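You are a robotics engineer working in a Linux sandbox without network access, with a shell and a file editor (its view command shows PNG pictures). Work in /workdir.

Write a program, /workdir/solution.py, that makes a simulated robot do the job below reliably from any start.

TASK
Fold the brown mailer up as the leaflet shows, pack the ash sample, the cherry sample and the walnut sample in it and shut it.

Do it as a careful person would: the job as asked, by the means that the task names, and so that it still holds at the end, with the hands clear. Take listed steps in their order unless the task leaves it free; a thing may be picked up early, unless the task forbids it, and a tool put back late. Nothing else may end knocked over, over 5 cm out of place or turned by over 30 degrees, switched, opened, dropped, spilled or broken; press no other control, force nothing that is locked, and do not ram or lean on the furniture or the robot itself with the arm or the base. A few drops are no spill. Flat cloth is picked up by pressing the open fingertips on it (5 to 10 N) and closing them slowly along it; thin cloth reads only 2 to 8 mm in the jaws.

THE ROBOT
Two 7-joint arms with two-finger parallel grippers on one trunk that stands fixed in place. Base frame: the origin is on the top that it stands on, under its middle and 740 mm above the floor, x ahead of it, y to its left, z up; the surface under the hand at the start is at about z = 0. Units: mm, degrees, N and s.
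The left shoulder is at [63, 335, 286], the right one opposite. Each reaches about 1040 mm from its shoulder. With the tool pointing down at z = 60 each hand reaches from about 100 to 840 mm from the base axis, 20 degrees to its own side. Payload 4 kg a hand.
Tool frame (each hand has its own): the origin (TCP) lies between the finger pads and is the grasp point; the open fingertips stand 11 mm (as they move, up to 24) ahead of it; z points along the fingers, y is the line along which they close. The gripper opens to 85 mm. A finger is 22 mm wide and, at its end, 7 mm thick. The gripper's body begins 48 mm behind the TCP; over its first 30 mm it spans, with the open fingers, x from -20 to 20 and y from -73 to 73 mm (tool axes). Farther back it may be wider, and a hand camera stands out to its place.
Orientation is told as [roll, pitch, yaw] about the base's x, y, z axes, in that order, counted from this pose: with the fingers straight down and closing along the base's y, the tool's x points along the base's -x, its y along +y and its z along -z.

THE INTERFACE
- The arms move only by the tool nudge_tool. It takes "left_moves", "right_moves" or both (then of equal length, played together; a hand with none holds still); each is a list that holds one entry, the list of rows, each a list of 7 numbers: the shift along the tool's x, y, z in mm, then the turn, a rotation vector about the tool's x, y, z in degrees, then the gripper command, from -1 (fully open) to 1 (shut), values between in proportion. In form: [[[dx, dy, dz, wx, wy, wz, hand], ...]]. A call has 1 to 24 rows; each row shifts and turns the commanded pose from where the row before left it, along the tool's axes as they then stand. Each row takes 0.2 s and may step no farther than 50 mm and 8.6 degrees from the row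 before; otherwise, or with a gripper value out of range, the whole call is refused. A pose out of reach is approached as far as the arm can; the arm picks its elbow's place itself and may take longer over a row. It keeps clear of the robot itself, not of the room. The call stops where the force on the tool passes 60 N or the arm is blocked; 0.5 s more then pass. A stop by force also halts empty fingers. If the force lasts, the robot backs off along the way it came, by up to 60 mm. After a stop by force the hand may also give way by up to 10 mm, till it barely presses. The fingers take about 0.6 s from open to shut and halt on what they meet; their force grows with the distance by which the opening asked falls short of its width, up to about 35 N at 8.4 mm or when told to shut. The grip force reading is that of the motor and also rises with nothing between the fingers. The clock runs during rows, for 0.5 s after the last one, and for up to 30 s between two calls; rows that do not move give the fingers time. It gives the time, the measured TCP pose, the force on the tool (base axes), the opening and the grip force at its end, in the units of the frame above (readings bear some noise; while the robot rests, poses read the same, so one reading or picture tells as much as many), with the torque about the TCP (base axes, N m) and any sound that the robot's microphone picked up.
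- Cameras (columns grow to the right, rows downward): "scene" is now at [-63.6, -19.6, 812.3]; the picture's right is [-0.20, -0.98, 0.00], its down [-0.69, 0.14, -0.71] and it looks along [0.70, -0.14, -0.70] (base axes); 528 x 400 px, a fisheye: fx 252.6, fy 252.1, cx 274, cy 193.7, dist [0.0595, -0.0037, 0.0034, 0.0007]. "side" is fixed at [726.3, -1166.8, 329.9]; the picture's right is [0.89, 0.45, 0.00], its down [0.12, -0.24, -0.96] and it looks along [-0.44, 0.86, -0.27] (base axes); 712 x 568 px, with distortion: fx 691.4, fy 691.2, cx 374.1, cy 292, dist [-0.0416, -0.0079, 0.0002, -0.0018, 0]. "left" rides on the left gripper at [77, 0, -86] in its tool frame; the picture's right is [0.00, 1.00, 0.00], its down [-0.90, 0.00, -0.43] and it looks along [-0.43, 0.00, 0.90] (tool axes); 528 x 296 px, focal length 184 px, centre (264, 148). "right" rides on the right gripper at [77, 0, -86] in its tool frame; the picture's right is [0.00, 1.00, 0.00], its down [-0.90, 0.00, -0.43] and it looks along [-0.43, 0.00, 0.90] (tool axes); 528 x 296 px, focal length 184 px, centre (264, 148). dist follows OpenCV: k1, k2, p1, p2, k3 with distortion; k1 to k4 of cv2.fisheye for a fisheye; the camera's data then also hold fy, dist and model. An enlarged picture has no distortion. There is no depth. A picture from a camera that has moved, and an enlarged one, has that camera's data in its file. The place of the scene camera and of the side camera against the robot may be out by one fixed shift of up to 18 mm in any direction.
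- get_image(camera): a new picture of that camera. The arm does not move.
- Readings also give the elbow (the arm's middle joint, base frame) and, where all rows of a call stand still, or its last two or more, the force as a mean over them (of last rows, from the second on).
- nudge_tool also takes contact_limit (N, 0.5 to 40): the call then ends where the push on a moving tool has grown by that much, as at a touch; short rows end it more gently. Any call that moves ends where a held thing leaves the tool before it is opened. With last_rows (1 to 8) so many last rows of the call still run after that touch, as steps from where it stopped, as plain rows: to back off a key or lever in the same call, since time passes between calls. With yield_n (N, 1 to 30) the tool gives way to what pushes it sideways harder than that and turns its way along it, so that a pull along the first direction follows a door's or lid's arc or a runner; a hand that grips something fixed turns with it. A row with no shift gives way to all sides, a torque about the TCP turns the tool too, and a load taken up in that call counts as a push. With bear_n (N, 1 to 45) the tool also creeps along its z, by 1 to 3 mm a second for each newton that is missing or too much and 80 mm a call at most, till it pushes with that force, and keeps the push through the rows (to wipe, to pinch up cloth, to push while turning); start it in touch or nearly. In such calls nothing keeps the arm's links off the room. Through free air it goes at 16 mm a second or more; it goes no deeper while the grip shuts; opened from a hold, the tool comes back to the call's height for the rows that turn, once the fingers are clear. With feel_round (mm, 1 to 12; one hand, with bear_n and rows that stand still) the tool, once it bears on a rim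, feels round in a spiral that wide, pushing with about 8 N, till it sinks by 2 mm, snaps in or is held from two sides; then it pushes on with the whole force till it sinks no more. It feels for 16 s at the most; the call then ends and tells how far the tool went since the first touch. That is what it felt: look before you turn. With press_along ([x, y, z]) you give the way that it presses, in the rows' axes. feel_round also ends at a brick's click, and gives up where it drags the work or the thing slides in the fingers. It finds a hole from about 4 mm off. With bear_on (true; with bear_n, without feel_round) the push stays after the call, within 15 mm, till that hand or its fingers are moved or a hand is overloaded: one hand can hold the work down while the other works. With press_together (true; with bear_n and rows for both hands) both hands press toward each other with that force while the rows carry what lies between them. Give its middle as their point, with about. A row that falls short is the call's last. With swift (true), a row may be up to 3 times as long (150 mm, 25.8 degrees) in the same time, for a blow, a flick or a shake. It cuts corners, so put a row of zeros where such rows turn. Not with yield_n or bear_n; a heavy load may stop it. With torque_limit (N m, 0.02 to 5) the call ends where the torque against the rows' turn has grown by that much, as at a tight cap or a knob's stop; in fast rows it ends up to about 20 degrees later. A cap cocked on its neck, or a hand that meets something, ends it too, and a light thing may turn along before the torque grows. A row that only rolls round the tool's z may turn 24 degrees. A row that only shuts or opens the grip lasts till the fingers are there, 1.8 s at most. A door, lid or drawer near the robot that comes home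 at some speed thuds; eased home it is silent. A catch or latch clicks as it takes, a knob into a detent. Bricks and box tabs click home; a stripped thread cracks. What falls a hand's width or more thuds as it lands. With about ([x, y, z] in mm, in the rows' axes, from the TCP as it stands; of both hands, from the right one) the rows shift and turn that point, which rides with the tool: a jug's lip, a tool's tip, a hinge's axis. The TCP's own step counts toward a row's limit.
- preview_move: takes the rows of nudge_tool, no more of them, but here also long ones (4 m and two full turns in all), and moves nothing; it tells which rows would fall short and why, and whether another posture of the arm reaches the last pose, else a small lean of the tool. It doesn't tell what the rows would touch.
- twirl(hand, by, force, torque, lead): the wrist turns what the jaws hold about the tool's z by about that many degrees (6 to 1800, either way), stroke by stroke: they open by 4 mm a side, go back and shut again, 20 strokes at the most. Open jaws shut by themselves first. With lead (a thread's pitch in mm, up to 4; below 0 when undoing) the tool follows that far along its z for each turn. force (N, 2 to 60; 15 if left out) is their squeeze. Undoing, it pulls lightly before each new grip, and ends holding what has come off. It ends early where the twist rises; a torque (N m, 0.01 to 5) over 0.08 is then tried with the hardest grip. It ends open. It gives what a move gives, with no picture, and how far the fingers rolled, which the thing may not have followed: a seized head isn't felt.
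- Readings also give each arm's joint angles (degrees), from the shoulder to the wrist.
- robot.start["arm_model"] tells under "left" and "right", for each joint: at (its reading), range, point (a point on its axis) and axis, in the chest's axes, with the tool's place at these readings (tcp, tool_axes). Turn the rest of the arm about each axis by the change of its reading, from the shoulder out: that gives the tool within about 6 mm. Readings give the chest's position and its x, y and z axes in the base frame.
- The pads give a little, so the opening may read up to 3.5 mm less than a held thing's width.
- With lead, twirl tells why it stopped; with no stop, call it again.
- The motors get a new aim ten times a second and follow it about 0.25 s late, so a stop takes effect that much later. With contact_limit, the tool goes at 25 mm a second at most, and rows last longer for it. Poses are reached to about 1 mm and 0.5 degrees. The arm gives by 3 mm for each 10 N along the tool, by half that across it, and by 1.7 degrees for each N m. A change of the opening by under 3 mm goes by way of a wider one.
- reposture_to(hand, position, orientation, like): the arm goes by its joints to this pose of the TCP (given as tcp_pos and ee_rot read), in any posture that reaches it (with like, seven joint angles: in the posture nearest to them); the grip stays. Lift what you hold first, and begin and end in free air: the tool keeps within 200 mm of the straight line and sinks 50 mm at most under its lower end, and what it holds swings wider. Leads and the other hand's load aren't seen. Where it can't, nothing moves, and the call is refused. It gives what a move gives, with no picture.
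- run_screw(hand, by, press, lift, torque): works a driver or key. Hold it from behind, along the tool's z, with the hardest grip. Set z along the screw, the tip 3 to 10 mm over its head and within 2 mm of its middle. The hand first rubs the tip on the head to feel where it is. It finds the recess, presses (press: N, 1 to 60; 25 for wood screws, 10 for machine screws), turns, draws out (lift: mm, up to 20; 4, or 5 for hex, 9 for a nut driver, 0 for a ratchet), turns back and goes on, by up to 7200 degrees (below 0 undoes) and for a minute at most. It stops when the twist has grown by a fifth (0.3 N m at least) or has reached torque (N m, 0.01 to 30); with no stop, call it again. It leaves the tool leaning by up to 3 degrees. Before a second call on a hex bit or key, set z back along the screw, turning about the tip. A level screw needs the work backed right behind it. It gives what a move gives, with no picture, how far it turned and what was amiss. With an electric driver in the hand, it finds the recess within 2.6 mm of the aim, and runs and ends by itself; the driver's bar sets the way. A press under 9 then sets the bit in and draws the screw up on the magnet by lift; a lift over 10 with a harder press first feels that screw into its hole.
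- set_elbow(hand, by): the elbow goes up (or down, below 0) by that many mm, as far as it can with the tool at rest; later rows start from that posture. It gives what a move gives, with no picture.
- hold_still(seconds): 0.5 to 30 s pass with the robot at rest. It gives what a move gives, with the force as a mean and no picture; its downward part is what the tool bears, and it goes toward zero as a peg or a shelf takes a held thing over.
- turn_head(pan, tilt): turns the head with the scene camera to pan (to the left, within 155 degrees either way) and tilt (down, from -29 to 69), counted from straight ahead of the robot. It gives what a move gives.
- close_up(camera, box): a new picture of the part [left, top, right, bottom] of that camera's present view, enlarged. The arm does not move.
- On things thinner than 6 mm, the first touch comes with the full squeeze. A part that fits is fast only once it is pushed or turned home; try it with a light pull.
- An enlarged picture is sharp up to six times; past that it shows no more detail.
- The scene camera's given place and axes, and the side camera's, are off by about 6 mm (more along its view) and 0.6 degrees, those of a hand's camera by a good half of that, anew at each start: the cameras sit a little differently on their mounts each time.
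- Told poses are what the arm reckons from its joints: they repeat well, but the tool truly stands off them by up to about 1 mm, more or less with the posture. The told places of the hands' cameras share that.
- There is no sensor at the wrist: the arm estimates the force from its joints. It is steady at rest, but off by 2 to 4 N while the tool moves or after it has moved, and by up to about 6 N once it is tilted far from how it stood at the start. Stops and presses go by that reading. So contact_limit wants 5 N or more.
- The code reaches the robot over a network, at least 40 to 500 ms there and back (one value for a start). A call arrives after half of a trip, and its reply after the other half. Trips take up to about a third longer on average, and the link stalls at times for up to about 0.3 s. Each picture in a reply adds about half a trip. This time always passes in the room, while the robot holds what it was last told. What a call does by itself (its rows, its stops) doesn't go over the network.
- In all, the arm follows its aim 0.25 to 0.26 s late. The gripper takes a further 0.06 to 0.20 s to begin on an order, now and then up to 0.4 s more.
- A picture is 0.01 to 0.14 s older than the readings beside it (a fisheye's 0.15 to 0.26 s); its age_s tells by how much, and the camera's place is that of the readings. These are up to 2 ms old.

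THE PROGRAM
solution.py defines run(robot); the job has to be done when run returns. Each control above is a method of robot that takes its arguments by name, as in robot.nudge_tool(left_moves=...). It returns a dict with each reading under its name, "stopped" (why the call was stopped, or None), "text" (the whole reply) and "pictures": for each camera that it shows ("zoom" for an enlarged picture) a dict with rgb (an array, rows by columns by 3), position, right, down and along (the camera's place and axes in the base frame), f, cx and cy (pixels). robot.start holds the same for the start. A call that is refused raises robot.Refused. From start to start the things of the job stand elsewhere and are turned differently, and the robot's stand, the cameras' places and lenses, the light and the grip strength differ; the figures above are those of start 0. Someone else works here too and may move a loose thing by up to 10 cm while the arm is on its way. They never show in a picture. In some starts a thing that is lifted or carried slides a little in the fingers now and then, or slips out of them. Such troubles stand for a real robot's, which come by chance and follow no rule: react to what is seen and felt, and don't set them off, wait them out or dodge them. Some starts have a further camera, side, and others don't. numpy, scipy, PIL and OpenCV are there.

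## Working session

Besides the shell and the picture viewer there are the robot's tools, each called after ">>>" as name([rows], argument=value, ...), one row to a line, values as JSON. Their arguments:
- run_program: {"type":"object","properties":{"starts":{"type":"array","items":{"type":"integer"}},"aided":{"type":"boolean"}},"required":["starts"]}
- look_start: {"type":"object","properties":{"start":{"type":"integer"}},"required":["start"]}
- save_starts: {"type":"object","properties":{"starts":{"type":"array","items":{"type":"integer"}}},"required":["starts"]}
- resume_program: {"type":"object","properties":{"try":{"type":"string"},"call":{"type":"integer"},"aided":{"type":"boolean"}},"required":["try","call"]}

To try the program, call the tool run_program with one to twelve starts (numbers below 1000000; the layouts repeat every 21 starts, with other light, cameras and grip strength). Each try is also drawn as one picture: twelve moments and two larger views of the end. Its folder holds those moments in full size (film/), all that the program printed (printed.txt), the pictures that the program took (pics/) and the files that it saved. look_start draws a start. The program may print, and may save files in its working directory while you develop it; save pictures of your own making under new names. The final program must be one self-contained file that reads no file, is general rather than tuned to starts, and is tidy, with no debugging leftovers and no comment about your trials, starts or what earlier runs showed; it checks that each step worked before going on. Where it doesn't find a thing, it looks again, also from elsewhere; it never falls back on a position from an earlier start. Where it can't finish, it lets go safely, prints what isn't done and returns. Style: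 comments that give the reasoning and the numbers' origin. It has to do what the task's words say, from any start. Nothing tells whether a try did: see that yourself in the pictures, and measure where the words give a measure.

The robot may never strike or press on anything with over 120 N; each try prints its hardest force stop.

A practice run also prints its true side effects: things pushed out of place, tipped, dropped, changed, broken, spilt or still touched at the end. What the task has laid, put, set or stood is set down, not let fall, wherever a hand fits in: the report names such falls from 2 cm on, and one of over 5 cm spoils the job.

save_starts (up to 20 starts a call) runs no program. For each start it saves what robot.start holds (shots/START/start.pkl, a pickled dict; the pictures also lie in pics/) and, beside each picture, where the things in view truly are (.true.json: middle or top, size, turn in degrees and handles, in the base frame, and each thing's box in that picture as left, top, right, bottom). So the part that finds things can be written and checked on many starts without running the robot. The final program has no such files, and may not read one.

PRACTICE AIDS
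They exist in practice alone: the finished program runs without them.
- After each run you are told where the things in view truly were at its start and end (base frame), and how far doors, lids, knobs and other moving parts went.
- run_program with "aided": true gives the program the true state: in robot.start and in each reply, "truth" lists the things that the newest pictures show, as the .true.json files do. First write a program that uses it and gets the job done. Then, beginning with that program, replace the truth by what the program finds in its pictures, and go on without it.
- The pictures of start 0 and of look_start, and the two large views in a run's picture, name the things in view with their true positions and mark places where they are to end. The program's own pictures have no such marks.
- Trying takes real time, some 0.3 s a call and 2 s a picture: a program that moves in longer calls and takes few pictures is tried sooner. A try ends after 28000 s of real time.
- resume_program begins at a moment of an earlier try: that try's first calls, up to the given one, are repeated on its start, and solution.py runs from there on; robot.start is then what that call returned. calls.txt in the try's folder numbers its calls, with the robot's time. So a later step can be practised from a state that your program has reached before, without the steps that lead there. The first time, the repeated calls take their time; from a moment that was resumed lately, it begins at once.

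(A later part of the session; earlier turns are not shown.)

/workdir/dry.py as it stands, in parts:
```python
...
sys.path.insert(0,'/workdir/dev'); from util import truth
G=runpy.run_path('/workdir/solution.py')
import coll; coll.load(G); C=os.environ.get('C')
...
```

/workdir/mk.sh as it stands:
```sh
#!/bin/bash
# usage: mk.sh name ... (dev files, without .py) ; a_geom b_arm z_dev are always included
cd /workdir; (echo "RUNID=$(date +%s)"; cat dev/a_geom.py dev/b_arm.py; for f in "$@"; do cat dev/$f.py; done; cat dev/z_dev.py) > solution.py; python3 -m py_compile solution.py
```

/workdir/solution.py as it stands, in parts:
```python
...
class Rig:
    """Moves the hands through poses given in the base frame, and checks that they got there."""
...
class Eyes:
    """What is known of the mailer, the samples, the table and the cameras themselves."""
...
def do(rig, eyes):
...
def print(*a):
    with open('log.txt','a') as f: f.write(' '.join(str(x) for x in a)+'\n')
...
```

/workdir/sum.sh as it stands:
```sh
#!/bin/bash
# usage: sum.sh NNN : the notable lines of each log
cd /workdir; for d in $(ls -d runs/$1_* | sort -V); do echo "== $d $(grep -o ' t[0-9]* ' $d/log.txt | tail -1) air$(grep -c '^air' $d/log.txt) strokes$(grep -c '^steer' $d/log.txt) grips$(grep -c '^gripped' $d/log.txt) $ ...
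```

```bash
cd /workdir; ./sum.sh 061
```

```text
== runs/061_start1  t816  air4 strokes5 grips6 jolts 0 minq  q0.84
   SOUND heard: thud
== runs/061_start4  t758  air3 strokes2 grips4 jolts 0 minq  q0.82
== runs/061_start5  t1020  air3 strokes5 grips5 jolts 0 minq  q0.79
== runs/061_start6  t948  air3 strokes3 grips6 jolts 0 minq  q0.79
== runs/061_start7  t772  air3 strokes7 grips3 jolts 0 minq  q0.82
== runs/061_start8  t847  air4 strokes4 grips4 jolts 0 minq  q0.88
== runs/061_start11  t780  air4 strokes4 grips5 jolts 0 minq  q0.87
== runs/061_start12  t922  air3 strokes4 grips5 jolts 0 minq  q0.83
== runs/061_start13  t787  air3 strokes6 grips5 jolts 0 minq  q0.84
== runs/061_start14  t877  air4 strokes6 grips5 jolts 0 minq  q0.85
== runs/061_start15  t790  air4 strokes3 grips6 jolts 0 minq  q0.76
== runs/061_start18  t1045  air3 strokes5 grips7 jolts 0 minq  q0.80
```

```bash
cd /workdir && rm -rf dev_bak_0650 && cp -r dev dev_bak_0650 && grep -v "^    locate" runs/061_start1/log.txt | grep -B8 -A12 thud | cut -c1-170; grep -h "^pinch \|^set \|^air \|^opened\|^seated\|click" runs/061_start{11,15}/log.txt | cut -c1-100
```

```text
pack #321 t532 q0.99/335 at 46 479 119.0  | err -0.3 0.0 0.0 +to:90 +in:90
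   STOP #323 nudge_tool stopped in row 11 (right hand): the force on the tool changed by as much as was asked; the commanded pose now lies on the row's line, as far along
down #323 t539 r 25.8 5.1 28.8 F 0.0 -0.9 2.9 w48.0
pack #330 t547 q0.98/334 at 46 479 119.0  | err -0.3 0.2 -0.0 +to:90 +in:90
   contents {'ash': [54.0, 11.0, 90]} [[55.0, 7.0, 11.0]]
   sample cherry #334 -70 847 45 off 1 err 1.2
   sample cherry #336 -70 847 45 off 0 err 1.5
gripped #339 t558 r -385.1 8.6 26.2 F 0.2 1.2 1.6 w48.0
   SOUND heard: thud
   STOP #342 nudge_tool stopped in row 2 (right hand): the held thing left the tool; the commanded pose is now the measured one 
pack #346 t565 q0.99/341 at 46 479 119.0  | err -0.5 0.1 -0.0 +to:90 +in:90
   contents {'ash': [54.0, 11.0, 90]} [[55.0, 7.0, 11.0]]
   sample cherry #350 -20 710 171 off 146 err 0.9
   sample cherry #352 -20 709 171 off 1 err 0.3
   sample cherry #354 -20 710 171 off 0 err 0.7
gripped #357 t578 r -239.4 0.5 25.1 F -0.2 -1.2 2.1 w48.0
pack #363 t583 q0.99/342 at 46 479 118.9  | err -0.6 0.2 -0.1 +to:90 +in:90
   STOP #365 nudge_tool stopped in row 11 (right hand): the force on the tool changed by as much as was asked; the commanded pose now lies on the row's line, as far along
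down #365 t589 r -25.6 5.6 28.3 F -0.5 -0.7 2.8 w48.0
pack #372 t598 q0.99/335 at 46 479 119.0  | err -0.4 0.2 -0.0 +to:90 +in:90
   contents {'ash': [54.0, 11.0, 90], 'cherry': [-56.0, 3.0, 90]} [[55.0, 7.0, 11.0], [-55.0, 4.0, 11.0]]
pinch g34 #181 t304 r -101.3 -10.8 41.0 F 3.8 4.0 23.2 w9.2
set g0 #185 t312 r -95.8 -10.3 34.1 F -10.6 4.4 30.8 w28.8
air g41 #186 t316 r -101.1 -11.2 37.1 F -1.2 3.7 3.7 w9.2
air g41 #190 t324 r -101.1 -11.4 37.1 F -2.9 1.5 -0.4 w9.2
   SOUND heard: click, click
opened g0 #195 t331 r -101.2 -10.8 33.1 F -1.1 4.0 37.5 w16.1
seated g0 #197 t338 r -101.3 -10.6 32.2 F -0.1 4.1 45.3 w16.1
pinch g30 #258 t450 l 99.8 -11.0 40.8 F -1.4 0.8 12.7 w9.2
set g4 #264 t461 l 88.3 -9.3 35.5 F 14.2 -0.5 31.0 w29.2
air g41 #265 t464 l 98.2 -10.8 37.6 F -5.1 1.0 0.7 w9.2
   SOUND heard: click, click
air g40 #271 t476 l 98.2 -11.2 36.5 F -3.3 0.9 3.1 w9.2
opened g0 #277 t485 l 95.8 -10.0 33.1 F 7.7 -0.6 35.1 w16.1
seated g0 #279 t493 l 95.4 -9.7 33.0 F 5.6 -0.4 39.5 w16.1
pinch g36 #186 t300 r -100.0 -9.3 40.1 F 2.1 1.2 20.4 w9.2
set g0 #189 t308 r -94.3 -8.9 34.8 F -9.3 2.3 29.1 w28.4
air g38 #190 t311 r -100.5 -10.0 36.5 F -3.8 0.6 -5.4 w9.2
   SOUND heard: click, click
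air g38 #194 t320 r -100.3 -10.5 37.7 F -2.4 -1.2 1.3 w9.2
opened g0 #199 t327 r -100.7 -8.3 32.9 F 0.0 6.7 39.7 w16.0
seated g0 #202 t336 r -100.8 -8.4 32.4 F -0.4 5.0 46.1 w16.0
pinch g35 #262 t451 l 100.6 -11.3 43.1 F 4.6 2.8 14.3 w9.2
set g5 #269 t463 l 88.7 -9.8 34.0 F 13.3 2.0 31.0 w29.2
air g38 #270 t467 l 98.2 -11.3 36.8 F -1.9 2.4 0.9 w9.2
   SOUND heard: click, click
air g38 #276 t478 l 98.7 -12.4 36.1 F -2.0 1.1 0.2 w9.5
opened g0 #282 t488 l 96.2 -11.0 33.1 F 8.5 -0.8 37.1 w16.0
seated g0 #284 t495 l 95.6 -10.7 32.8 F 7.5 0.9 40.4 w16.0
```

View /workdir/runs/061_start8/film.png

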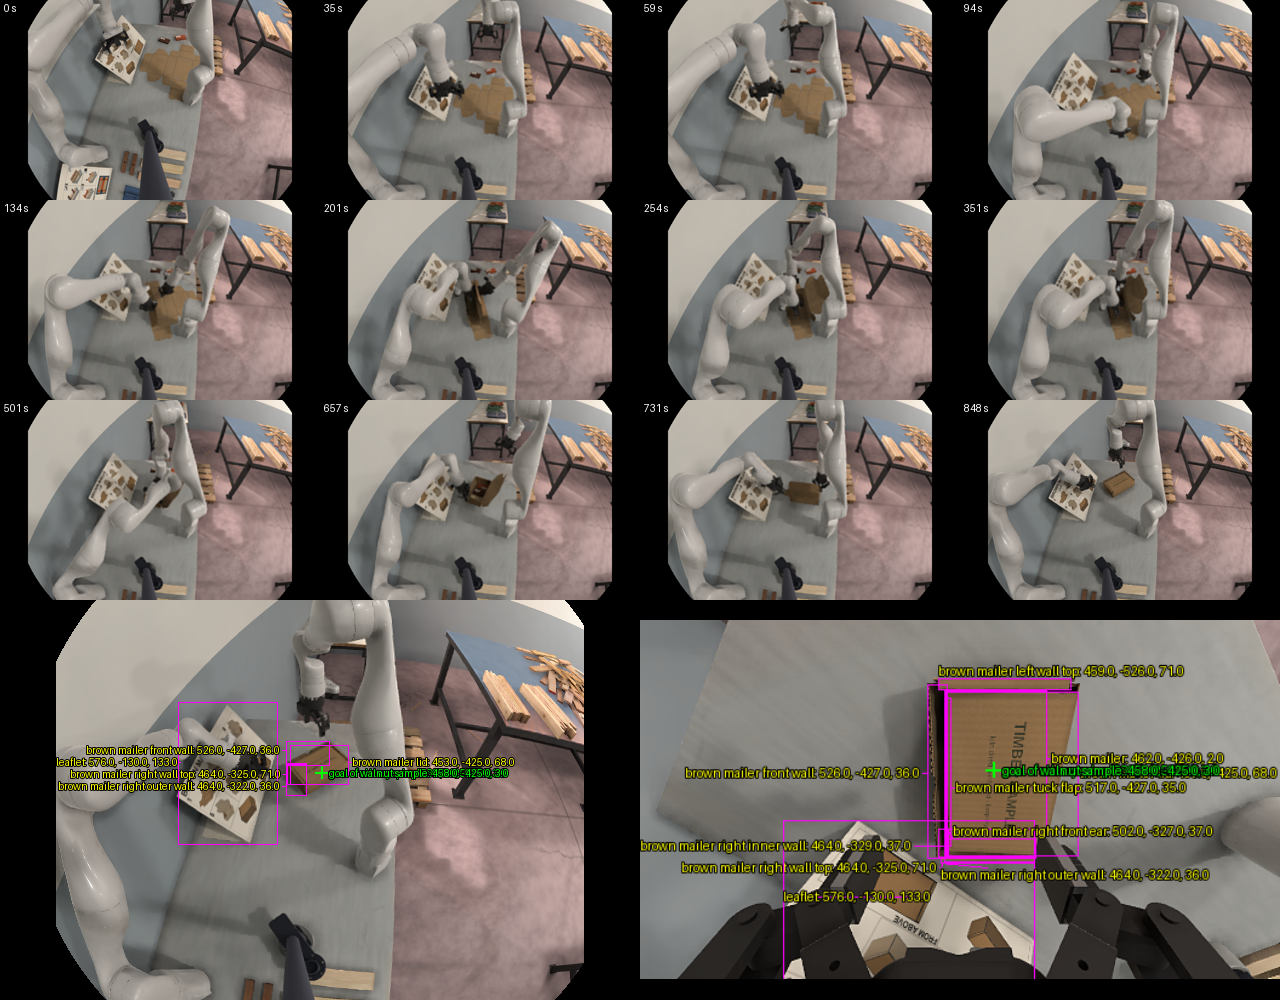

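```bash
cd /workdir && for s in 7 13 14 5; do echo "== $s"; grep -h "^steer\|^blank\|^bring" runs/061_start$s/log.txt | cut -c1-80; done; grep -h "^pressed\|^in #" runs/061_start{13,8,14}/log.txt; grep -c "left the tool" runs/061_*/log.txt | tr '\n' ' '; grep -h "locate" runs/061_*/log.txt | awk '{print $2,$4}' | sort -k2 -n | head -12 | tr '\n' ';'
```

```text
== 7
bring_into_place #42 t39 q0.96/386 at -139 496 -17.4  | err 0.1 0.1 -0.4 
steer #49 t47 q0.88/206 at -98 520 1.2  | err 0.0 -0.2 0.2 
blank #59 t59 q0.87/165 at -75 521 42.1  | err -1.8 -0.0 0.1 
steer #59 t59 q0.87/165 at -75 521 42.1  | err -1.8 -0.0 0.1 
blank #70 t72 q0.84/214 at 40 501 110.4  | err -0.9 0.8 0.4 
steer #70 t72 q0.84/214 at 40 501 110.4  | err -0.9 0.8 0.4 
steer #77 t79 q0.86/210 at 18 492 111.1  | err -0.5 0.9 0.1 
steer #84 t88 q0.85/239 at 18 460 143.9  | err -0.4 0.3 -0.1 
steer #91 t94 q0.85/236 at 30 442 149.9  | err -1.0 1.1 -0.1 
steer #97 t100 q0.93/417 at 30 441 150.0  | err -0.7 1.0 0.0 
== 13
bring_into_place #68 t77 q0.97/367 at -193 487 -42.6  | err 0.2 0.0 0.4 
blank #78 t87 q0.89/306 at -173 431 -79.4  | err 0.2 0.3 -0.4 
steer #78 t87 q0.89/306 at -173 431 -79.4  | err 0.2 0.3 -0.4 
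steer #85 t95 q0.85/259 at -155 412 -104.9  | err 0.0 0.2 0.1 
blank #95 t106 q0.93/276 at -24 388 -173.4  | err -0.3 -0.1 -0.4 
steer #95 t106 q0.93/276 at -24 388 -173.4  | err -0.3 -0.1 -0.4 
steer #102 t113 q0.94/284 at -16 411 174.4  | err -0.5 0.4 0.4 
steer #109 t121 q0.88/259 at 31 440 151.1  | err 0.3 0.5 0.1 
steer #115 t126 q0.94/428 at 31 440 151.2  | err -0.1 0.6 0.2 
== 14
bring_into_place #68 t84 q0.96/412 at -102 455 -53.2  | err 0.8 0.3 -0.2 
steer #75 t95 q0.90/332 at -138 412 -90.6  | err 0.2 0.8 0.4 
steer #82 t104 q0.85/246 at -125 403 -110.5  | err 0.1 1.2 0.5 
blank #92 t116 q0.93/272 at -38 413 -165.3  | err -0.2 -0.1 -0.3 
steer #92 t116 q0.93/272 at -38 413 -165.3  | err -0.2 -0.1 -0.3 
steer #99 t126 q0.96/290 at -16 435 175.9  | err -0.4 -0.4 -0.1 
steer #106 t135 q0.93/223 at 26 441 150.4  | err -0.3 -0.2 0.4 
steer #112 t143 q0.92/420 at 27 441 150.4  | err -0.6 -0.2 0.4 
== 5
bring_into_place #68 t112 q0.95/399 at -120 474 -83.7  | err 1.0 0.8 0.3 
steer #76 t129 q0.91/322 at -30 315 -166.6  | err -0.6 2.0 0.4 
steer #83 t138 q0.92/325 at -16 331 -173.6  | err -1.6 1.5 0.4 
steer #90 t151 q0.91/252 at 27 415 159.7  | err -2.1 1.3 -0.3 
steer #97 t160 q0.87/266 at 32 442 150.6  | err -1.5 1.0 -0.4 
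steer #103 t169 q0.92/426 at 32 441 150.7  | err -1.3 1.0 -0.3 
in #492 t764 r -14.4 -27.1 100.0 F -1.6 0.1 2.3 w65.5
pressed #493 t766 r -14.3 -36.5 84.8 F -0.8 0.4 2.7 w85.3
in #463 t824 r -15.2 -26.1 96.7 F -0.3 1.5 1.3 w65.1
pressed #464 t826 r -15.7 -35.5 81.9 F 0.5 0.6 3.8 w85.3
in #494 t853 r -15.4 -26.3 98.6 F -0.6 -0.2 3.5 w66.0
pressed #495 t855 r -15.1 -36.0 84.0 F -0.6 0.3 2.5 w85.2
runs/061_start1/log.txt:3 runs/061_start11/log.txt:1 runs/061_start12/log.txt:1 runs/061_start13/log.txt:1 runs/061_start14/log.txt:0 runs/061_start15/log.txt:0 runs/061_start18/log.txt:3 runs/061_start4/log.txt:1 runs/061_start5/log.txt:0 runs/061_start6/log.txt:1 runs/061_start7/log.txt:1 runs/061_start8/log.txt:0 walnut 0.05;walnut 0.06;cherry 0.07;walnut 0.07;cherry 0.09;walnut 0.09;walnut 0.09;cherry 0.10;cherry 0.10;walnut 0.10;walnut 0.10;walnut 0.10;
```

```bash
cd /workdir && cat > dev/0_head.py <<'E'
"""Folds the brown mailer as its leaflet shows, packs the three wood samples in it and shuts it.

1. The cameras find the blank, the table and the samples. Samples that lie in the way are laid
   aside, and two fingertips steer the blank to where both hands reach it.
2. One hand holds the base down while the other raises the front and back walls, turns the ears
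   in, and rolls each side wall over them till its tabs click into the base.
3. The samples are laid side by side on the bottom.
4. The lid's wings and tuck flap are bent, and the lid is shut with all three inside the walls.

After each step a model of the mailer is fitted to new pictures. It tells where the mailer now is
and how far the step got; a step that fell short is done again.
Units are mm, degrees, N and s, in the base frame unless a name or comment says otherwise.
"""
E
cat > dev/9_run.py <<'E'


def run(robot):
    rig = Rig(robot)
    do(rig, Eyes(rig))
E
cat > fin.py <<'E'
"""builds the final solution.py from dev/*"""
import re,py_compile
parts=[]
for n in '0_head a_geom b_arm c_blank h_model d_steer f_prim g_fold i_shut j_see k_job 9_run'.split():
    t=''.join(l for l in open(f'/workdir/dev/{n}.py') if not l.rstrip().endswith('#dev'))
    parts.append(t.strip('\n'))
s=parts[0]+'\n'+'\n\n\n'.join(parts[1:])+'\n'
s=re.sub(r'\n{4,}','\n\n\n',s); s=re.sub(r'\n\n\n( +)',r'\n\n\1',s)
open('/workdir/solution.py','w').write(s); py_compile.compile('/workdir/solution.py',doraise=True)
print(len(s.split('\n')),'lines; long:',[(i+1,len(l)) for i,l in enumerate(s.split('\n')) if len(l)>120])
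E
python3 fin.py; cp solution.py /tmp/before_comments.py; python3 -m pyflakes solution.py 2>&1 | head
```

```text
1716 lines; long: [(231, 125), (544, 121), (615, 121), (634, 124), (641, 128), (669, 128), (703, 134), (771, 138), (824, 130), (845, 127), (857, 124), (952, 130), (953, 129), (960, 127), (1001, 137), (1014, 127), (1019, 123), (1060, 154), (1061, 125), (1065, 132), (1066, 131), (1109, 121), (1129, 144), (1135, 122), (1137, 121), (1175, 122), (1204, 121), (1240, 122), (1243, 137), (1264, 148), (1280, 150), (1288, 136), (1434, 121), (1435, 122), (1458, 142), (1513, 132), (1584, 135), (1596, 132), (1640, 123), (1645, 121), (1664, 125)]
python3.13: No module named pyflakes
```

```bash
cd /workdir && ls dev && cat fin.py && cat all.sh && wc -l dev/* solution.py
```

```text
0_head.py
9_run.py
a_geom.py
b_arm.py
c_blank.py
coll.py
d_steer.py
e1.py
e10.py
e11.py
e12.py
e13.py
e14.py
e15.py
e16.py
e17.py
e18.py
e19.py
e2.py
e20.py
e21.py
e22.py
e24.py
e25.py
e26.py
e3.py
e30.py
e4.py
e5.py
e6.py
e7.py
e8.py
e9.py
ed.py
f_prim.py
g_fold.py
h_model.py
i_shut.py
j_see.py
k_job.py
kin0.py
lib0.py
ov.py
p1.py
p2.py
p3.py
p4.py
p5.py
p6.py
pre.py
prim0.py
replay.py
t1.py
t2.py
t3.py
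t4.py
t5.py
t6.py
util.py
y_stub.py
z_dev.py
"""builds the final solution.py from dev/*"""
import re,py_compile
parts=[]
for n in '0_head a_geom b_arm c_blank h_model d_steer f_prim g_fold i_shut j_see k_job 9_run'.split():
    t=''.join(l for l in open(f'/workdir/dev/{n}.py') if not l.rstrip().endswith('#dev'))
    parts.append(t.strip('\n'))
s=parts[0]+'\n'+'\n\n\n'.join(parts[1:])+'\n'
s=re.sub(r'\n{4,}','\n\n\n',s); s=re.sub(r'\n\n\n( +)',r'\n\n\1',s)
open('/workdir/solution.py','w').write(s); py_compile.compile('/workdir/solution.py',doraise=True)
print(len(s.split('\n')),'lines; long:',[(i+1,len(l)) for i,l in enumerate(s.split('\n')) if len(l)>120])
#!/bin/bash
cd /workdir; ./mk.sh c_blank h_model d_steer f_prim g_fold i_shut j_see k_job y_stub
    13 dev/0_head.py
     5 dev/9_run.py
    84 dev/a_geom.py
   175 dev/b_arm.py
    26 dev/c_blank.py
    97 dev/coll.py
   131 dev/d_steer.py
    36 dev/e1.py
    14 dev/e10.py
    12 dev/e11.py
    25 dev/e12.py
    14 dev/e13.py
    21 dev/e14.py
    21 dev/e15.py
    67 dev/e16.py
    17 dev/e17.py
     9 dev/e18.py
    10 dev/e19.py
    29 dev/e2.py
    26 dev/e20.py
    22 dev/e21.py
    47 dev/e22.py
    23 dev/e24.py
    26 dev/e25.py
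     7 dev/e26.py
    19 dev/e3.py
    16 dev/e30.py
    20 dev/e4.py
    24 dev/e5.py
    13 dev/e6.py
    16 dev/e7.py
    10 dev/e8.py
    18 dev/e9.py
     2 dev/ed.py
   105 dev/f_prim.py
   187 dev/g_fold.py
    39 dev/h_model.py
   207 dev/i_shut.py
   416 dev/j_see.py
   396 dev/k_job.py
    33 dev/kin0.py
   120 dev/lib0.py
    24 dev/ov.py
    27 dev/p1.py
    43 dev/p2.py
    13 dev/p3.py
    18 dev/p4.py
    51 dev/p5.py
    64 dev/p6.py
     4 dev/pre.py
    57 dev/prim0.py
    31 dev/replay.py
    31 dev/t1.py
     9 dev/t2.py
    34 dev/t3.py
    20 dev/t4.py
    16 dev/t5.py
     8 dev/t6.py
    41 dev/util.py
    53 dev/y_stub.py
    76 dev/z_dev.py
  1715 solution.py
  4933 total
```

```bash
cd /workdir && cat dev/0_head* dev/a_geom.py dev/b_arm.py
```

```text
"""Folds the brown mailer as its leaflet shows, packs the three wood samples in it and shuts it.

1. The cameras find the blank, the table and the samples. Samples that lie in the way are laid
   aside, and two fingertips steer the blank to where both hands reach it.
2. One hand holds the base down while the other raises the front and back walls, turns the ears
   in, and rolls each side wall over them till its tabs click into the base.
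3. The samples are laid side by side on the bottom.
4. The lid's wings and tuck flap are bent, and the lid is shut with all three inside the walls.

After each step a model of the mailer is fitted to new pictures. It tells where the mailer now is
and how far the step got; a step that fell short is done again.
Units are mm, degrees, N and s, in the base frame unless a name or comment says otherwise.
"""
import math
import re
from contextlib import suppress

import numpy as np
import cv2
from scipy.linalg import block_diag
from scipy.spatial.transform import Rotation

# ---------------------------------------------------------------- geometry

HANDS = ("left", "right")
UP = np.array([0., 0., 1.])
FINGERS_DOWN = np.diag([-1., 1., -1.])    # the tool's axes at [0, 0, 0]


def vec(*a):
    return np.array(a, float)


def unit(v):
    return np.asarray(v, float) / (np.linalg.norm(v) + 1e-12)


def cos(deg):
    return np.cos(np.radians(deg))


def sin(deg):
    return np.sin(np.radians(deg))


def wrap(deg):
    return (deg + 180) % 360 - 180


def heading(v):
    return np.degrees(np.arctan2(v[1], v[0]))


def toward(deg):
    return vec(cos(deg), sin(deg), 0)


def turn(axis, deg):
    return Rotation.from_rotvec(unit(axis) * np.radians(deg)).as_matrix()


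def angle_between(R0, R1):
    return np.degrees(Rotation.from_matrix(R0.T @ R1).magnitude())


def tool(camera_side, lean_to=UP, lean=0):
    """Fingers down, camera toward `camera_side`; then the wrist is leant toward `lean_to`."""
    x = unit(camera_side)
    R = np.column_stack([x, np.cross(-UP, x), -UP])
    return turn(np.cross(UP, lean_to), lean) @ R if lean else R


class Frame:
    """A place and a heading on the table."""

    def __init__(self, centre, yaw):
        self.c, self.yaw, self.M = vec(centre[0], centre[1], 0), float(wrap(yaw)), turn(UP, yaw)
        self.U, self.V = self.M.T[:2]

    def __call__(self, u, v, z=0):
        return self.c + self.M @ vec(u, v, z)

    def out(self, points):
        return self.c + np.asarray(points, float) @ self.M.T

    def local(self, points):
        return (np.asarray(points, float) - self.c) @ self.M


# The table runs obliquely past the robot: these point to its back and along it to the right.
BACK, ALONG = toward(45), toward(-45)


def st(back, along):
    return back * BACK + along * ALONG


# ---------------------------------------------------------------- the arms

# Shoulder, link lengths and joint senses are read off robot.start["arm_model"].
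SHOULDER = {"left": vec(60, 330, 286), "right": vec(60, -330, 286)}
SENSE = {"left": vec(-1, 1, 1, 1, 1, 1, 1), "right": vec(1, 1, -1, 1, -1, 1, -1)}
RANGE = np.array([[-175, 175], [-126, 126], [-175, 175], [2, 145], [-175, 175], [-117, 117], [-175, 175]])
UPPER_ARM, FOREARM, WRIST_TO_TCP = 420.8, 314.4, 309.5
TIP = 23.8    # the shut fingertips stand this far ahead of the TCP


def arm_points(hand, p, R, swivel=0):
    """Shoulder, elbow and wrist for a tool pose (swivel 0: elbow at its highest), or None."""
    S, W = SHOULDER[hand], p - WRIST_TO_TCP * R[:, 2]
    d = np.linalg.norm(W - S)
    if not 245 < d < UPPER_ARM + FOREARM - 1:    # 245: the elbow's limit of 145 degrees
        return None
    n = (W - S) / d
    along = (UPPER_ARM ** 2 - FOREARM ** 2 + d * d) / (2 * d)
    return S, S + along * n + np.sqrt(UPPER_ARM ** 2 - along ** 2) * (turn(n, swivel) @ unit(UP - n * n[2])), W


def joints(hand, p, R, swivel=0, flip=False):
    """Joint angles for a tool pose, or None where it is out of reach."""
    points = arm_points(hand, p, R, swivel)
    if points is None:
        return None
    S, E, W = points
    q, M = [], np.eye(3)
    for link, flipped in ((E - S, False), (W - E, False), (R[:, 2], flip)):
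        d = M.T @ unit(link)
        roll, bend = heading(d), np.degrees(np.arccos(np.clip(d[2], -1, 1)))
        q += [roll + 180, -bend] if flipped else [roll, bend]
        M = M @ turn(UP, q[-2]) @ turn([0, 1, 0], q[-1])
    return wrap(vec(*q, heading(-M.T @ R[:, 0])) * SENSE[hand])


def spare(q):
    """Degrees left to the nearest joint limit."""
    return -99. if q is None else float(np.minimum(q - RANGE[:, 0], RANGE[:, 1] - q).min())


class Trouble(Exception):
    """A step did not come out as it should."""


class Slip(Trouble):
    """The sample has left the fingers."""


class Rig:
    """Moves the hands through poses given in the base frame, and checks that they got there."""

    def __init__(self, robot):
        self.robot, self.now, self.heard, self.carrying = robot, robot.start, 0, False
        self.busy = set()    # the hands that hold or touch the mailer between two steps
        self.pressing, self.jolts = {}, 0    # {hand: (force, way)} of a hand that holds the mailer down
        self.aim = {h: self.pose(h) for h in HANDS}    # rows count from the commanded pose
        self.opening = {h: float(np.clip(self.width(h), 0, 85)) for h in HANDS}

    def pose(self, hand):
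        R = Rotation.from_euler("xyz", self.now[hand + "_ee_rot"], degrees=True).as_matrix()
        return vec(*self.now[hand + "_tcp_pos"]), R @ FINGERS_DOWN

    def force(self, hand):
        return vec(*self.now[hand + "_wrist_force"])

    def width(self, hand):
        return self.now[hand + "_gripper_width"]

    def call(self, control, **arguments):
        reply = getattr(self.robot, control)(**arguments)
        if "left_tcp_pos" in reply:
            self.now = reply
        self.heard += reply["text"].count("click")
        for hand in [h for h in self.pressing if h + "_still pressing with" not in self.now]:
            # An overload, however brief, ends the push; without it the mailer would slide away.
            self.jolts, self.aim[hand] = self.jolts + 1, self.pose(hand)
            push = self.pressing.pop(hand)
            if self.jolts > 15:
                raise Trouble("the %s hand cannot hold the mailer down" % hand)
            self.press(hand, *push)
        return reply

    def press(self, hand, force, way):
        """Leaves a hand bearing on what its shut tips touch, while the other hand works."""
        self.pressing[hand] = force, way
        self.busy.add(hand)
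        self.call("nudge_tool", **{hand + "_moves": [[[0, 0, 0, 0, 0, 0, 1]] * 4]},
                  bear_n=force, bear_on=True, press_along=(self.aim[hand][1].T @ way).tolist())

    def rows(self, ways, step, swing):
        """Rows for one or both hands. A way is a list of (position, axes[, opening])."""
        rows, stage = {h: [] for h in ways}, []
        state = {h: (*self.aim[h], self.opening[h]) for h in ways}
        for i in range(max(map(len, ways.values()))):
            goals, count = {}, 1
            for h, way in ways.items():
                p, R, *w = way[min(i, len(way) - 1)]
                goals[h] = (p, R, w[0] if w else state[h][2])
                count = max(count, np.linalg.norm(p - state[h][0]) / step, angle_between(state[h][1], R) / swing)
            count = int(np.ceil(count - 1e-6))
            stage += [i] * count
            for h, (p, R, w) in goals.items():
                p0, axes, w0 = state[h]
                spin = Rotation.from_matrix(axes.T @ R).as_rotvec() / count
                for k in range(1, count + 1):
                    grip = np.clip(1 - (w0 + (w - w0) * k / count) / 42.5, -1, 1)
                    rows[h].append([float(x) for x in (*axes.T @ (p - p0) / count, *np.degrees(spin), grip)])
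                    axes = axes @ Rotation.from_rotvec(spin).as_matrix()
                state[h] = (p, R, w)
        return rows, stage, state

    def move(self, ways, step=40, swing=8, rest=0, **options):
        """Plays the ways together. Returns True where a contact_limit ended the move."""
        rows, stage, goal = self.rows(ways, step, swing)
        for h in rows:
            rows[h] += [[0.] * 6 + rows[h][-1][6:]] * rest
            self.pressing.pop(h, None)
        for first in range(0, len(next(iter(rows.values()))), 24):
            reply = self.call("nudge_tool", **{h + "_moves": [r[first:first + 24]] for h, r in rows.items()}, **options)
            short, why = "out of reach" in reply["text"], reply["stopped"] or ""
            lost = "left the tool" in why
            if self.carrying and (lost or self.width("right") < 40):
                self.aim.update((h, self.pose(h)) for h in ways)
                self.carrying = False
                raise Slip("a sample slipped out of the fingers")
            if lost or any("(%s hand)" % h in why for h in self.pressing):
                # Card that gives way between the fingers is taken for a slip, and a jolt of the
                # holding hand stops the working one too. Neither is in its way: go on from there.
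                row = first + int((re.findall(r"row (\d+)", why) or [len(stage) + rest - first])[0])
                for h in ways:
                    self.aim[h], self.opening[h] = self.pose(h), 42.5 * (1 - rows[h][row - 1][6])
                done = stage[min(row, len(stage)) - 1]
                return self.move({h: way[min(done, len(way) - 1):] for h, way in ways.items()}, step, swing, rest, **options)
            if why or short:
                for h in ways:
                    p = self.pose(h)[0]
                    if "as far along" in why and len(ways[h]) == 1:
                        line = unit(goal[h][0] - self.aim[h][0])    # the aim stays on the rows' line
                        self.aim[h] = (self.aim[h][0] + line * ((p - self.aim[h][0]) @ line), goal[h][1])
                    else:
                        self.aim[h] = self.pose(h)
                    self.opening[h] = goal[h][2]
                if "contact_limit" in options and not short:
                    return True
                raise Trouble("the %s hand stopped short: %s" % (" and ".join(ways), why or "out of reach"))
        for h in ways:
            self.aim[h], self.opening[h] = goal[h][:2], goal[h][2]
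        return False

    def to(self, hand, p, R=None, opening=None, **options):
        R = self.aim[hand][1] if R is None else R
        return self.move({hand: [(p, R, self.opening[hand] if opening is None else opening)]}, **options)

    def by(self, hand, shift, **options):
        return self.to(hand, self.aim[hand][0] + shift, **options)

    def grip(self, hand, opening):
        self.to(hand, self.aim[hand][0], opening=opening)

    def posture(self, hand, p, R, swivel=0, flips=(False, True)):
        """Goes by the joints, into the posture with the elbow up and the forearm least twisted."""
        like = max((joints(hand, p, R, swivel, flip) for flip in flips),
                   key=lambda q: -999 if q is None else min(spare(q), 25) - abs(q[4]) / 10)
        if like is None:
            raise Trouble("a pose of the %s hand is out of reach" % hand)
        self.call("reposture_to", hand=hand, position=p.tolist(), like=like.tolist(),
                  orientation=Rotation.from_matrix(R @ FINGERS_DOWN).as_euler("xyz", degrees=True).tolist())
        there = self.pose(hand)
        if np.linalg.norm(there[0] - p) > 5 or angle_between(there[1], R) > 3:
            self.aim[hand] = there
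            raise Trouble("the %s arm did not reach its posture" % hand)
        self.aim[hand] = (p, R)
```

```bash
cd /workdir && cat dev/c_blank.py dev/h_model.py dev/d_steer.py dev/f_prim.py
```

```text
# ---------------------------------------------------------------- the mailer

# The mailer's own frame: u along its base, v toward the lid, origin under the base's middle.
# All measures were taken from enlarged pictures of the blank. The card is 3 thick.
HALF_OUTLINE = vec((0, -129.5), (101, -129.5), (133, -125), (157, -112), (157, -62), (173, -62), (179, -59),
                   (245, -55), (245, 55), (179, 59), (173, 62), (157, 62), (157, 112), (133, 125), (101, 127.5),
                   (101, 134), (110, 137), (125, 149), (140, 167), (152, 185), (152, 223), (93, 244.5),
                   (89, 251), (89, 295), (84, 306), (72, 311.5))
OUTLINE = np.vstack([HALF_OUTLINE, HALF_OUTLINE[:0:-1] * [-1, 1]])

# Where it is folded: both hands reach all of it, and the lid's wings clear the right arm's foot.
STATION = Frame(st(30, 440), 150)
MAST = vec(-5, 0, 0)


def densely(outline, gap):
    ends = zip(outline, np.roll(outline, -1, 0))
    return np.vstack([np.linspace(a, b, int(np.linalg.norm(b - a) / gap) + 1, endpoint=False) for a, b in ends])


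def off_segment(P, A, B):
    """Distance of the points P from the segments A-B."""
    k = np.clip(((P - A) * (B - A)).sum(-1) / ((B - A) ** 2).sum(-1), 0, 1)
    return np.linalg.norm(P - A - k[..., None] * (B - A), axis=-1)


def panels():
    """{name: (parent, a point on its crease, the crease's axis, outline)}, all as they lie in the blank."""
    def band(half, near, far):
        return [(-half, near), (half, near), (half, far), (-half, far)]

    X, Y = vec(1, 0, 0), vec(0, 1, 0)
    tree = {"base": (None, (0, 0), X, band(103, -61.5, 61.5)),
            "front": ("base", (0, -61.5), -X, band(100, -61.5, -129.5)),
            "back": ("base", (0, 61.5), X, band(100, 61.5, 130.8)),
            "lid": ("back", (0, 130.8), X, band(91.3, 130.8, 250.4)),
            "tuck": ("lid", (0, 250.4), X, [(-89, 250.4), (89, 250.4), (89, 295), (84, 306), (72, 311.5),
                                            (-72, 311.5), (-84, 306), (-89, 295)])}
    ear = vec((100, 63.5), (153, 63.5), (157, 67), (157, 112), (133, 125), (100, 127.5))
    for side in (1, -1):
        for name, parent, outline in (
                ("front ear", "front", ear * [1, -1]), ("back ear", "back", ear),
                ("wing", "lid", [(91.3, 132), (110, 137), (125, 149), (140, 167), (152, 185), (152, 223), (91.3, 245)]),
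                ("outer", "base", [(103, -62), (172.2, -62), (172.2, 62), (103, 62)]),
                ("top", ("outer", side), [(172.2, -62), (179.4, -59), (179.4, 59), (172.2, 62)]),
                ("inner", ("top", side), [(179.4, -59), (245, -55), (245, 55), (179.4, 59)])):
            outline = np.multiply(outline, [side, 1])
            tree[name, side] = (parent, outline[0], -side * Y, outline)
    return {name: (parent, vec(*point, 1.5), axis, np.array([(*p, 1.5) for p in outline]))
            for name, (parent, point, axis, outline) in tree.items()}


PANELS = panels()


def folded(frame, angles):
    """{name: (R, t)} that take each panel from the blank to its place in the room."""
    places = {None: (frame.M, frame.c)}
    for name, (parent, point, axis, _) in PANELS.items():
        (R, t), bend = places[parent], turn(axis, angles.get(name, 0))
        places[name] = (R @ bend, t + R @ (point - bend @ point))
    del places[None]
    return places


# ---------------------------------------------------------------- steering the flat blank

# A fingertip grips the card no better than the table does, so the blank cannot be dragged by
# pressing on it. Two fingertips in opposite notches of its outline hold it captive without any
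# force. Each notch: its corner, and the headings in which its two edges face.
NOTCHES = {"front": ((157, -62), (0, -90)), "back": ((157, 62), (0, 90)),
           "wing": ((98.5, 127.7), (85, -51)), "tuck": ((91, 245), (0, 70))}
OPPOSITE = [("back", "front"), ("tuck", "front"), ("wing", "front"), ("wing", "wing"), ("tuck", "wing")]
CAGES = sorted({pair[::order] for a, b in OPPOSITE for side in (1, -1) for order in (1, -1)
                for pair in [((a, side), (b, -side))]})
PIVOT = vec(0, 53, 0)    # middle of the smallest circle round the blank


def notch(name, side, out=0, tip_heading=None):
    """Where the middle of the shut tips (22 by 13) stands in a notch, or `out` mm before that."""
    corner, faces = NOTCHES[name]
    normals = np.array([toward(a)[:2] * [side, 1] for a in faces])
    if tip_heading is None:
        clear = [12, 12]
    else:
        clear = 1 + 11 * abs(normals @ toward(tip_heading)[:2]) + 6.5 * abs(normals @ toward(tip_heading + 90)[:2])
    return vec(*(np.multiply(corner, [side, 1]) + np.linalg.solve(normals, clear) + out * unit(normals.sum(0))), 0)


def needed_lean(hand, P):
    """Degrees by which the wrist must lean toward its shoulder (below 0: away) to put the tips at P."""
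    d = np.linalg.norm((P - SHOULDER[hand])[..., :2], axis=-1)
    return np.degrees(np.arcsin(np.clip((d - np.clip(d, 275, 705)) / (WRIST_TO_TCP + TIP), -1, 1)))


def tips_at(P, R):
    """The pose that puts the middle of the shut fingertips over P and their lowest corner at its height."""
    lowest = min((R @ vec(x, y, TIP))[2] for x in (-10, 10) for y in (-6, 6))
    return P - vec(*(R[:2, 2] * TIP), lowest), R, 0


def reaching(hand, P, camera_side):
    """Shut fingertips at P, as upright as the arm's reach allows."""
    return tips_at(P, tool(camera_side, unit((SHOULDER[hand] - P) * [1, 1, 0]), needed_lean(hand, P)))


class Route:
    """Cost to the station from every pose on a grid (back, along, yaw), for every cage."""
    STEP, SWING, NEW_CAGE = 15., 7.5, 12.

    def __init__(self, leaflet_foot, samples=()):
        goal = STATION.out(PIVOT)
        self.axes = [goal @ BACK + self.STEP * np.arange(-13, 4), goal @ ALONG + self.STEP * np.arange(-9, 12),
                     STATION.yaw + np.arange(0, 360, self.SWING)]
        back, along, yaw = np.meshgrid(*self.axes, indexing="ij")
        pivots = back[..., None] * BACK + along[..., None] * ALONG
        c, s = cos(yaw)[..., None], sin(yaw)[..., None]

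        def placed(point):
            u, v = point[0] - PIVOT[0], point[1] - PIVOT[1]
            return pivots + c * vec(u, v, 0) + s * vec(-v, u, 0)

        def gap(P, Q):
            return np.linalg.norm((P - Q)[..., :2], axis=-1)

        # Tight poses and leaning hands are dear but not barred, so that any start can be left.
        room = np.min([np.min([leaflet_foot - P @ BACK, gap(P, MAST) - 60] + [gap(P, S) - 45 for S in samples], axis=0)
                       for P in map(placed, densely(OUTLINE, 40))], axis=0)
        foot = {h: SHOULDER[h] * [1, 1, 0] for h in HANDS}
        tolls = []
        for cage in CAGES:
            L, R = (placed(notch(*n, out=10)) for n in cage)
            lean = np.maximum(needed_lean("left", L), -needed_lean("right", R))
            free = ((lean < 16) & (gap(R, foot["right"]) < 700) & (gap(L, MAST) > 170)
                    & (np.maximum(L @ BACK, R @ BACK) < leaflet_foot - 55)
                    # 165: a hand with its camera beside the other arm's links
                    & (off_segment(L, foot["right"], R) > 165) & (off_segment(R, foot["left"], L) > 200)
                    & (off_segment(foot["right"], foot["left"], L) > 165))
            tolls.append(np.where(free, 1 + lean / 6 + np.where(room > 15, 0, 25 - room), np.inf))
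        self.toll = np.array(tolls, np.float32)
        self.moves = [m for m in np.ndindex(3, 3, 3) if m != (1, 1, 1)]
        self.cost, before = np.full(self.toll.shape, np.inf, np.float32), None
        self.cost[:, 13, 9, 0] = np.where(np.isfinite(self.toll[:, 13, 9, 0]), 0, np.inf)
        while not np.array_equal(self.cost, before):
            before = self.cost
            cost = np.minimum(before, self.onward().min(0))
            self.cost = np.where(np.isfinite(self.toll), np.minimum(cost, cost.min(0) + self.NEW_CAGE), np.inf)

    def onward(self):
        """The cost by way of each neighbouring pose."""
        wide = np.pad(self.cost, [(0, 0), (1, 1), (1, 1), (0, 0)], constant_values=np.inf)
        wide, n = np.pad(wide, [(0, 0)] * 3 + [(1, 1)], "wrap"), self.cost.shape
        return np.array([wide[:, i:i + n[1], j:j + n[2], k:k + n[3]] + math.hypot(i - 1, j - 1, k - 1) * self.toll
                         for i, j, k in self.moves])

    def frame(self, cell):
        back, along, yaw = (axis[i] for axis, i in zip(self.axes, cell))
        return Frame(st(back, along) - turn(UP, yaw) @ PIVOT, yaw)

    def strokes(self, blank):
        """[(cage, poses)] that take the blank to the station."""
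        P = blank.out(PIVOT)
        back, along, yaw = np.meshgrid(*self.axes, indexing="ij")
        off = np.sqrt(((back - P @ BACK) ** 2 + (along - P @ ALONG) ** 2) / self.STEP ** 2
                      + (wrap(yaw - blank.yaw) / self.SWING) ** 2)
        entry = np.where(off < 1.5, self.cost.min(0) + 3 * off, np.inf)    # by way of a grid pose close by
        if not np.isfinite(entry.min()):
            raise Trouble("the mailer lies where the hands cannot steer it")
        cell = np.unravel_index(entry.argmin(), entry.shape)
        onward, strokes = self.onward(), []
        while not strokes or self.cost[(slice(None), *cell)].min() > 0:
            cage, poses = self.cost[(slice(None), *cell)].argmin(), [self.frame(cell)]
            while 0 < self.cost[(cage, *cell)] > onward[(slice(None), cage, *cell)].min() - 1e-3:
                i, j, k = self.moves[onward[(slice(None), cage, *cell)].argmin()]
                cell = (cell[0] + i - 1, cell[1] + j - 1, (cell[2] + k - 1) % len(self.axes[2]))
                poses.append(self.frame(cell))
            strokes.append((CAGES[cage], poses if strokes else [blank] + poses))
        return strokes


CAMERA_SIDE = -30    # heading of both hand cameras while steering: away from shoulders and leaflet


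def stroke(rig, cage, poses):
    """Closes the cage round the blank, takes it through the poses and opens the cage again."""
    def ways(steps):
        return {h: [reaching(h, blank.out(notch(*n, out, CAMERA_SIDE - blank.yaw)) + z * UP, toward(CAMERA_SIDE))
                    for blank, out, z in steps] for h, n in zip(HANDS, cage)}

    # The tips' corners are rounded, so they must graze the table to meet the card squarely.
    rig.move(ways([(poses[0], 22, 70), (poses[0], 22, 8)]))
    rig.move(ways([(poses[0], 22, -.2), (poses[0], 0, -.2)]), step=8)
    rig.move(ways([(blank, 0, -.2) for blank in poses[1:]]), step=22)
    rig.move(ways([(poses[-1], 8, 1), (poses[-1], 8, 70)]))


# ---------------------------------------------------------------- folding: the single moves

# Corners of the two shut fingertips, from the middle of their end face (tool axes).
TIP_CORNERS = np.array([(a * x, b * y, z) for x, y, z in ((9, 6.5, 0), (11, 6.5, -3), (8, 12.6, -7))
                        for a in (1, -1) for b in (1, -1)])


def ahead(opening):
    """How far the tips stand ahead of the TCP: they swing on 57 mm links (11 open, 23.8 shut)."""
    return np.sqrt(57.15 ** 2 - (opening / 2 - 6.2) ** 2) - 33


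def pad_at(P, out, camera_side, lean, opening):
    """The pose that puts the end of the outer finger's pad at P; the fingers part along `out`."""
    R = tool(camera_side, out, lean)
    return P - R @ vec(0, np.sign(R[:, 1] @ out) * opening / 2, ahead(opening)), R, opening


class Crease:
    """A point on a crease, the way its panel lies when flat, and the way it rises."""

    def __init__(self, point, flat, rise=UP):
        self.point, self.flat, self.rise = point, flat, rise

    def way(self, angle):
        return self.flat * cos(angle) + self.rise * sin(angle)

    def push(self, angle, radius, R):
        """The pose in which the shut tips touch the panel's outer face."""
        normal = self.way(angle + 90)
        tip = self.point + radius * self.way(angle) - (1.5 + (TIP_CORNERS @ R.T @ normal).max()) * normal
        return tip - TIP * R[:, 2], R, 0

    def angle(self, p, R):
        """The panel's angle while the shut tips push it."""
        angles = np.arange(0, 180, .25)
        gaps = [abs((self.push(a, 0, R)[0] - p) @ self.way(a + 90)) for a in angles]
        return angles[np.argmin(gaps)]


def hold_down(rig, hand, P, R, over, force=30):
    """Presses the shut tips on the card at P, coming down from `over` mm above."""
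    if hand in rig.busy:
        lift_off(rig, hand, 25)
    p = tips_at(P, R)[0]
    rig.move({hand: [(p + over * UP, R, 0), (p + 12 * UP, R)]})
    rig.to(hand, p - 2 * UP, step=6)
    rig.press(hand, force, -UP)


def lift_off(rig, hand, height, way=UP):
    rig.by(hand, 25 * way)
    rig.aim[hand] = rig.pose(hand)    # the press had shifted the aim
    rig.by(hand, (height - 25) * way)
    rig.busy.discard(hand)


def pry(rig, hand, crease, length, camera_side, angle, squeeze=10):
    """Lifts a flat panel by friction on its cut edge; no fingertip can get under it.
    It takes 5 N on the edge, that is 4.5 mm of the arm's give; 7 mm leaves a margin."""
    def at(r, z):    # leant by 6 degrees, the inner finger clears the card
        return pad_at(crease.point * [1, 1, 0] + crease.flat * r + z * UP, crease.flat, camera_side, 6, 50)

    def give(along):
        return (rig.pose(hand)[0] - rig.aim[hand][0]) @ along

    jolts, r = rig.jolts, length - squeeze
    rig.move({hand: [at(length + 10, 45), at(length + 10, 6), at(length + 7, 2)]})
    rig.move({hand: [at(length + 5, -1.5), at(r, -1.5)]}, step=4)
    for _ in range(3):
        if give(crease.flat) > squeeze - 1.5:
            break
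        r -= squeeze - give(crease.flat)
        rig.move({hand: [at(r, -1.5)]}, step=4)
    shift = r + squeeze - length
    rig.say(f'edge give {give(crease.flat):.1f} shift {shift:.1f}', [hand]) #dev
    radius = lambda a: length - np.interp(a, (25, 60), (squeeze, 5))    # less squeeze as the pad comes to bear the panel
    rig.move({hand: [at(shift + radius(a) * cos(a), radius(a) * sin(a)) for a in np.arange(0, angle + 1, 5)]}, rest=5)
    rig.say(f'lifted give {give(crease.way(angle)):.1f}', [hand]) #dev
    top = (length + 4) * sin(angle)
    if rig.jolts > jolts:    # the squeeze was lost on the way
        rig.move({hand: [at(30, top + 8), at(length + 15, top + 8)]})
        return pry(rig, hand, crease, length, camera_side, angle, squeeze)
    return at, top


def sweep(rig, hand, crease, radius, first, last, R, sink=0):
    """Pushes a panel round its crease and holds it there while the crease takes its set."""
    axes = R if callable(R) else lambda a: R

    def at(a):
        p, R, w = crease.push(a, radius, axes(min(a, last)))
        return p - sink * (a - first) / (last - first) * UP, R, w

    rig.move({hand: [at(a) for a in np.linspace(first, last, int((last - first) / 10) + 2)]}, step=20)
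    aim = last
    for _ in range(3):    # the arm gives
        short = last - crease.angle(*rig.pose(hand))
        rig.say(f'short {short:.1f}', [hand]) #dev
        if short < 1.5 or aim > last + 15:
            break
        aim += short
        rig.move({hand: [at(aim)]})
    rig.call("hold_still", seconds=9)
    return at
```

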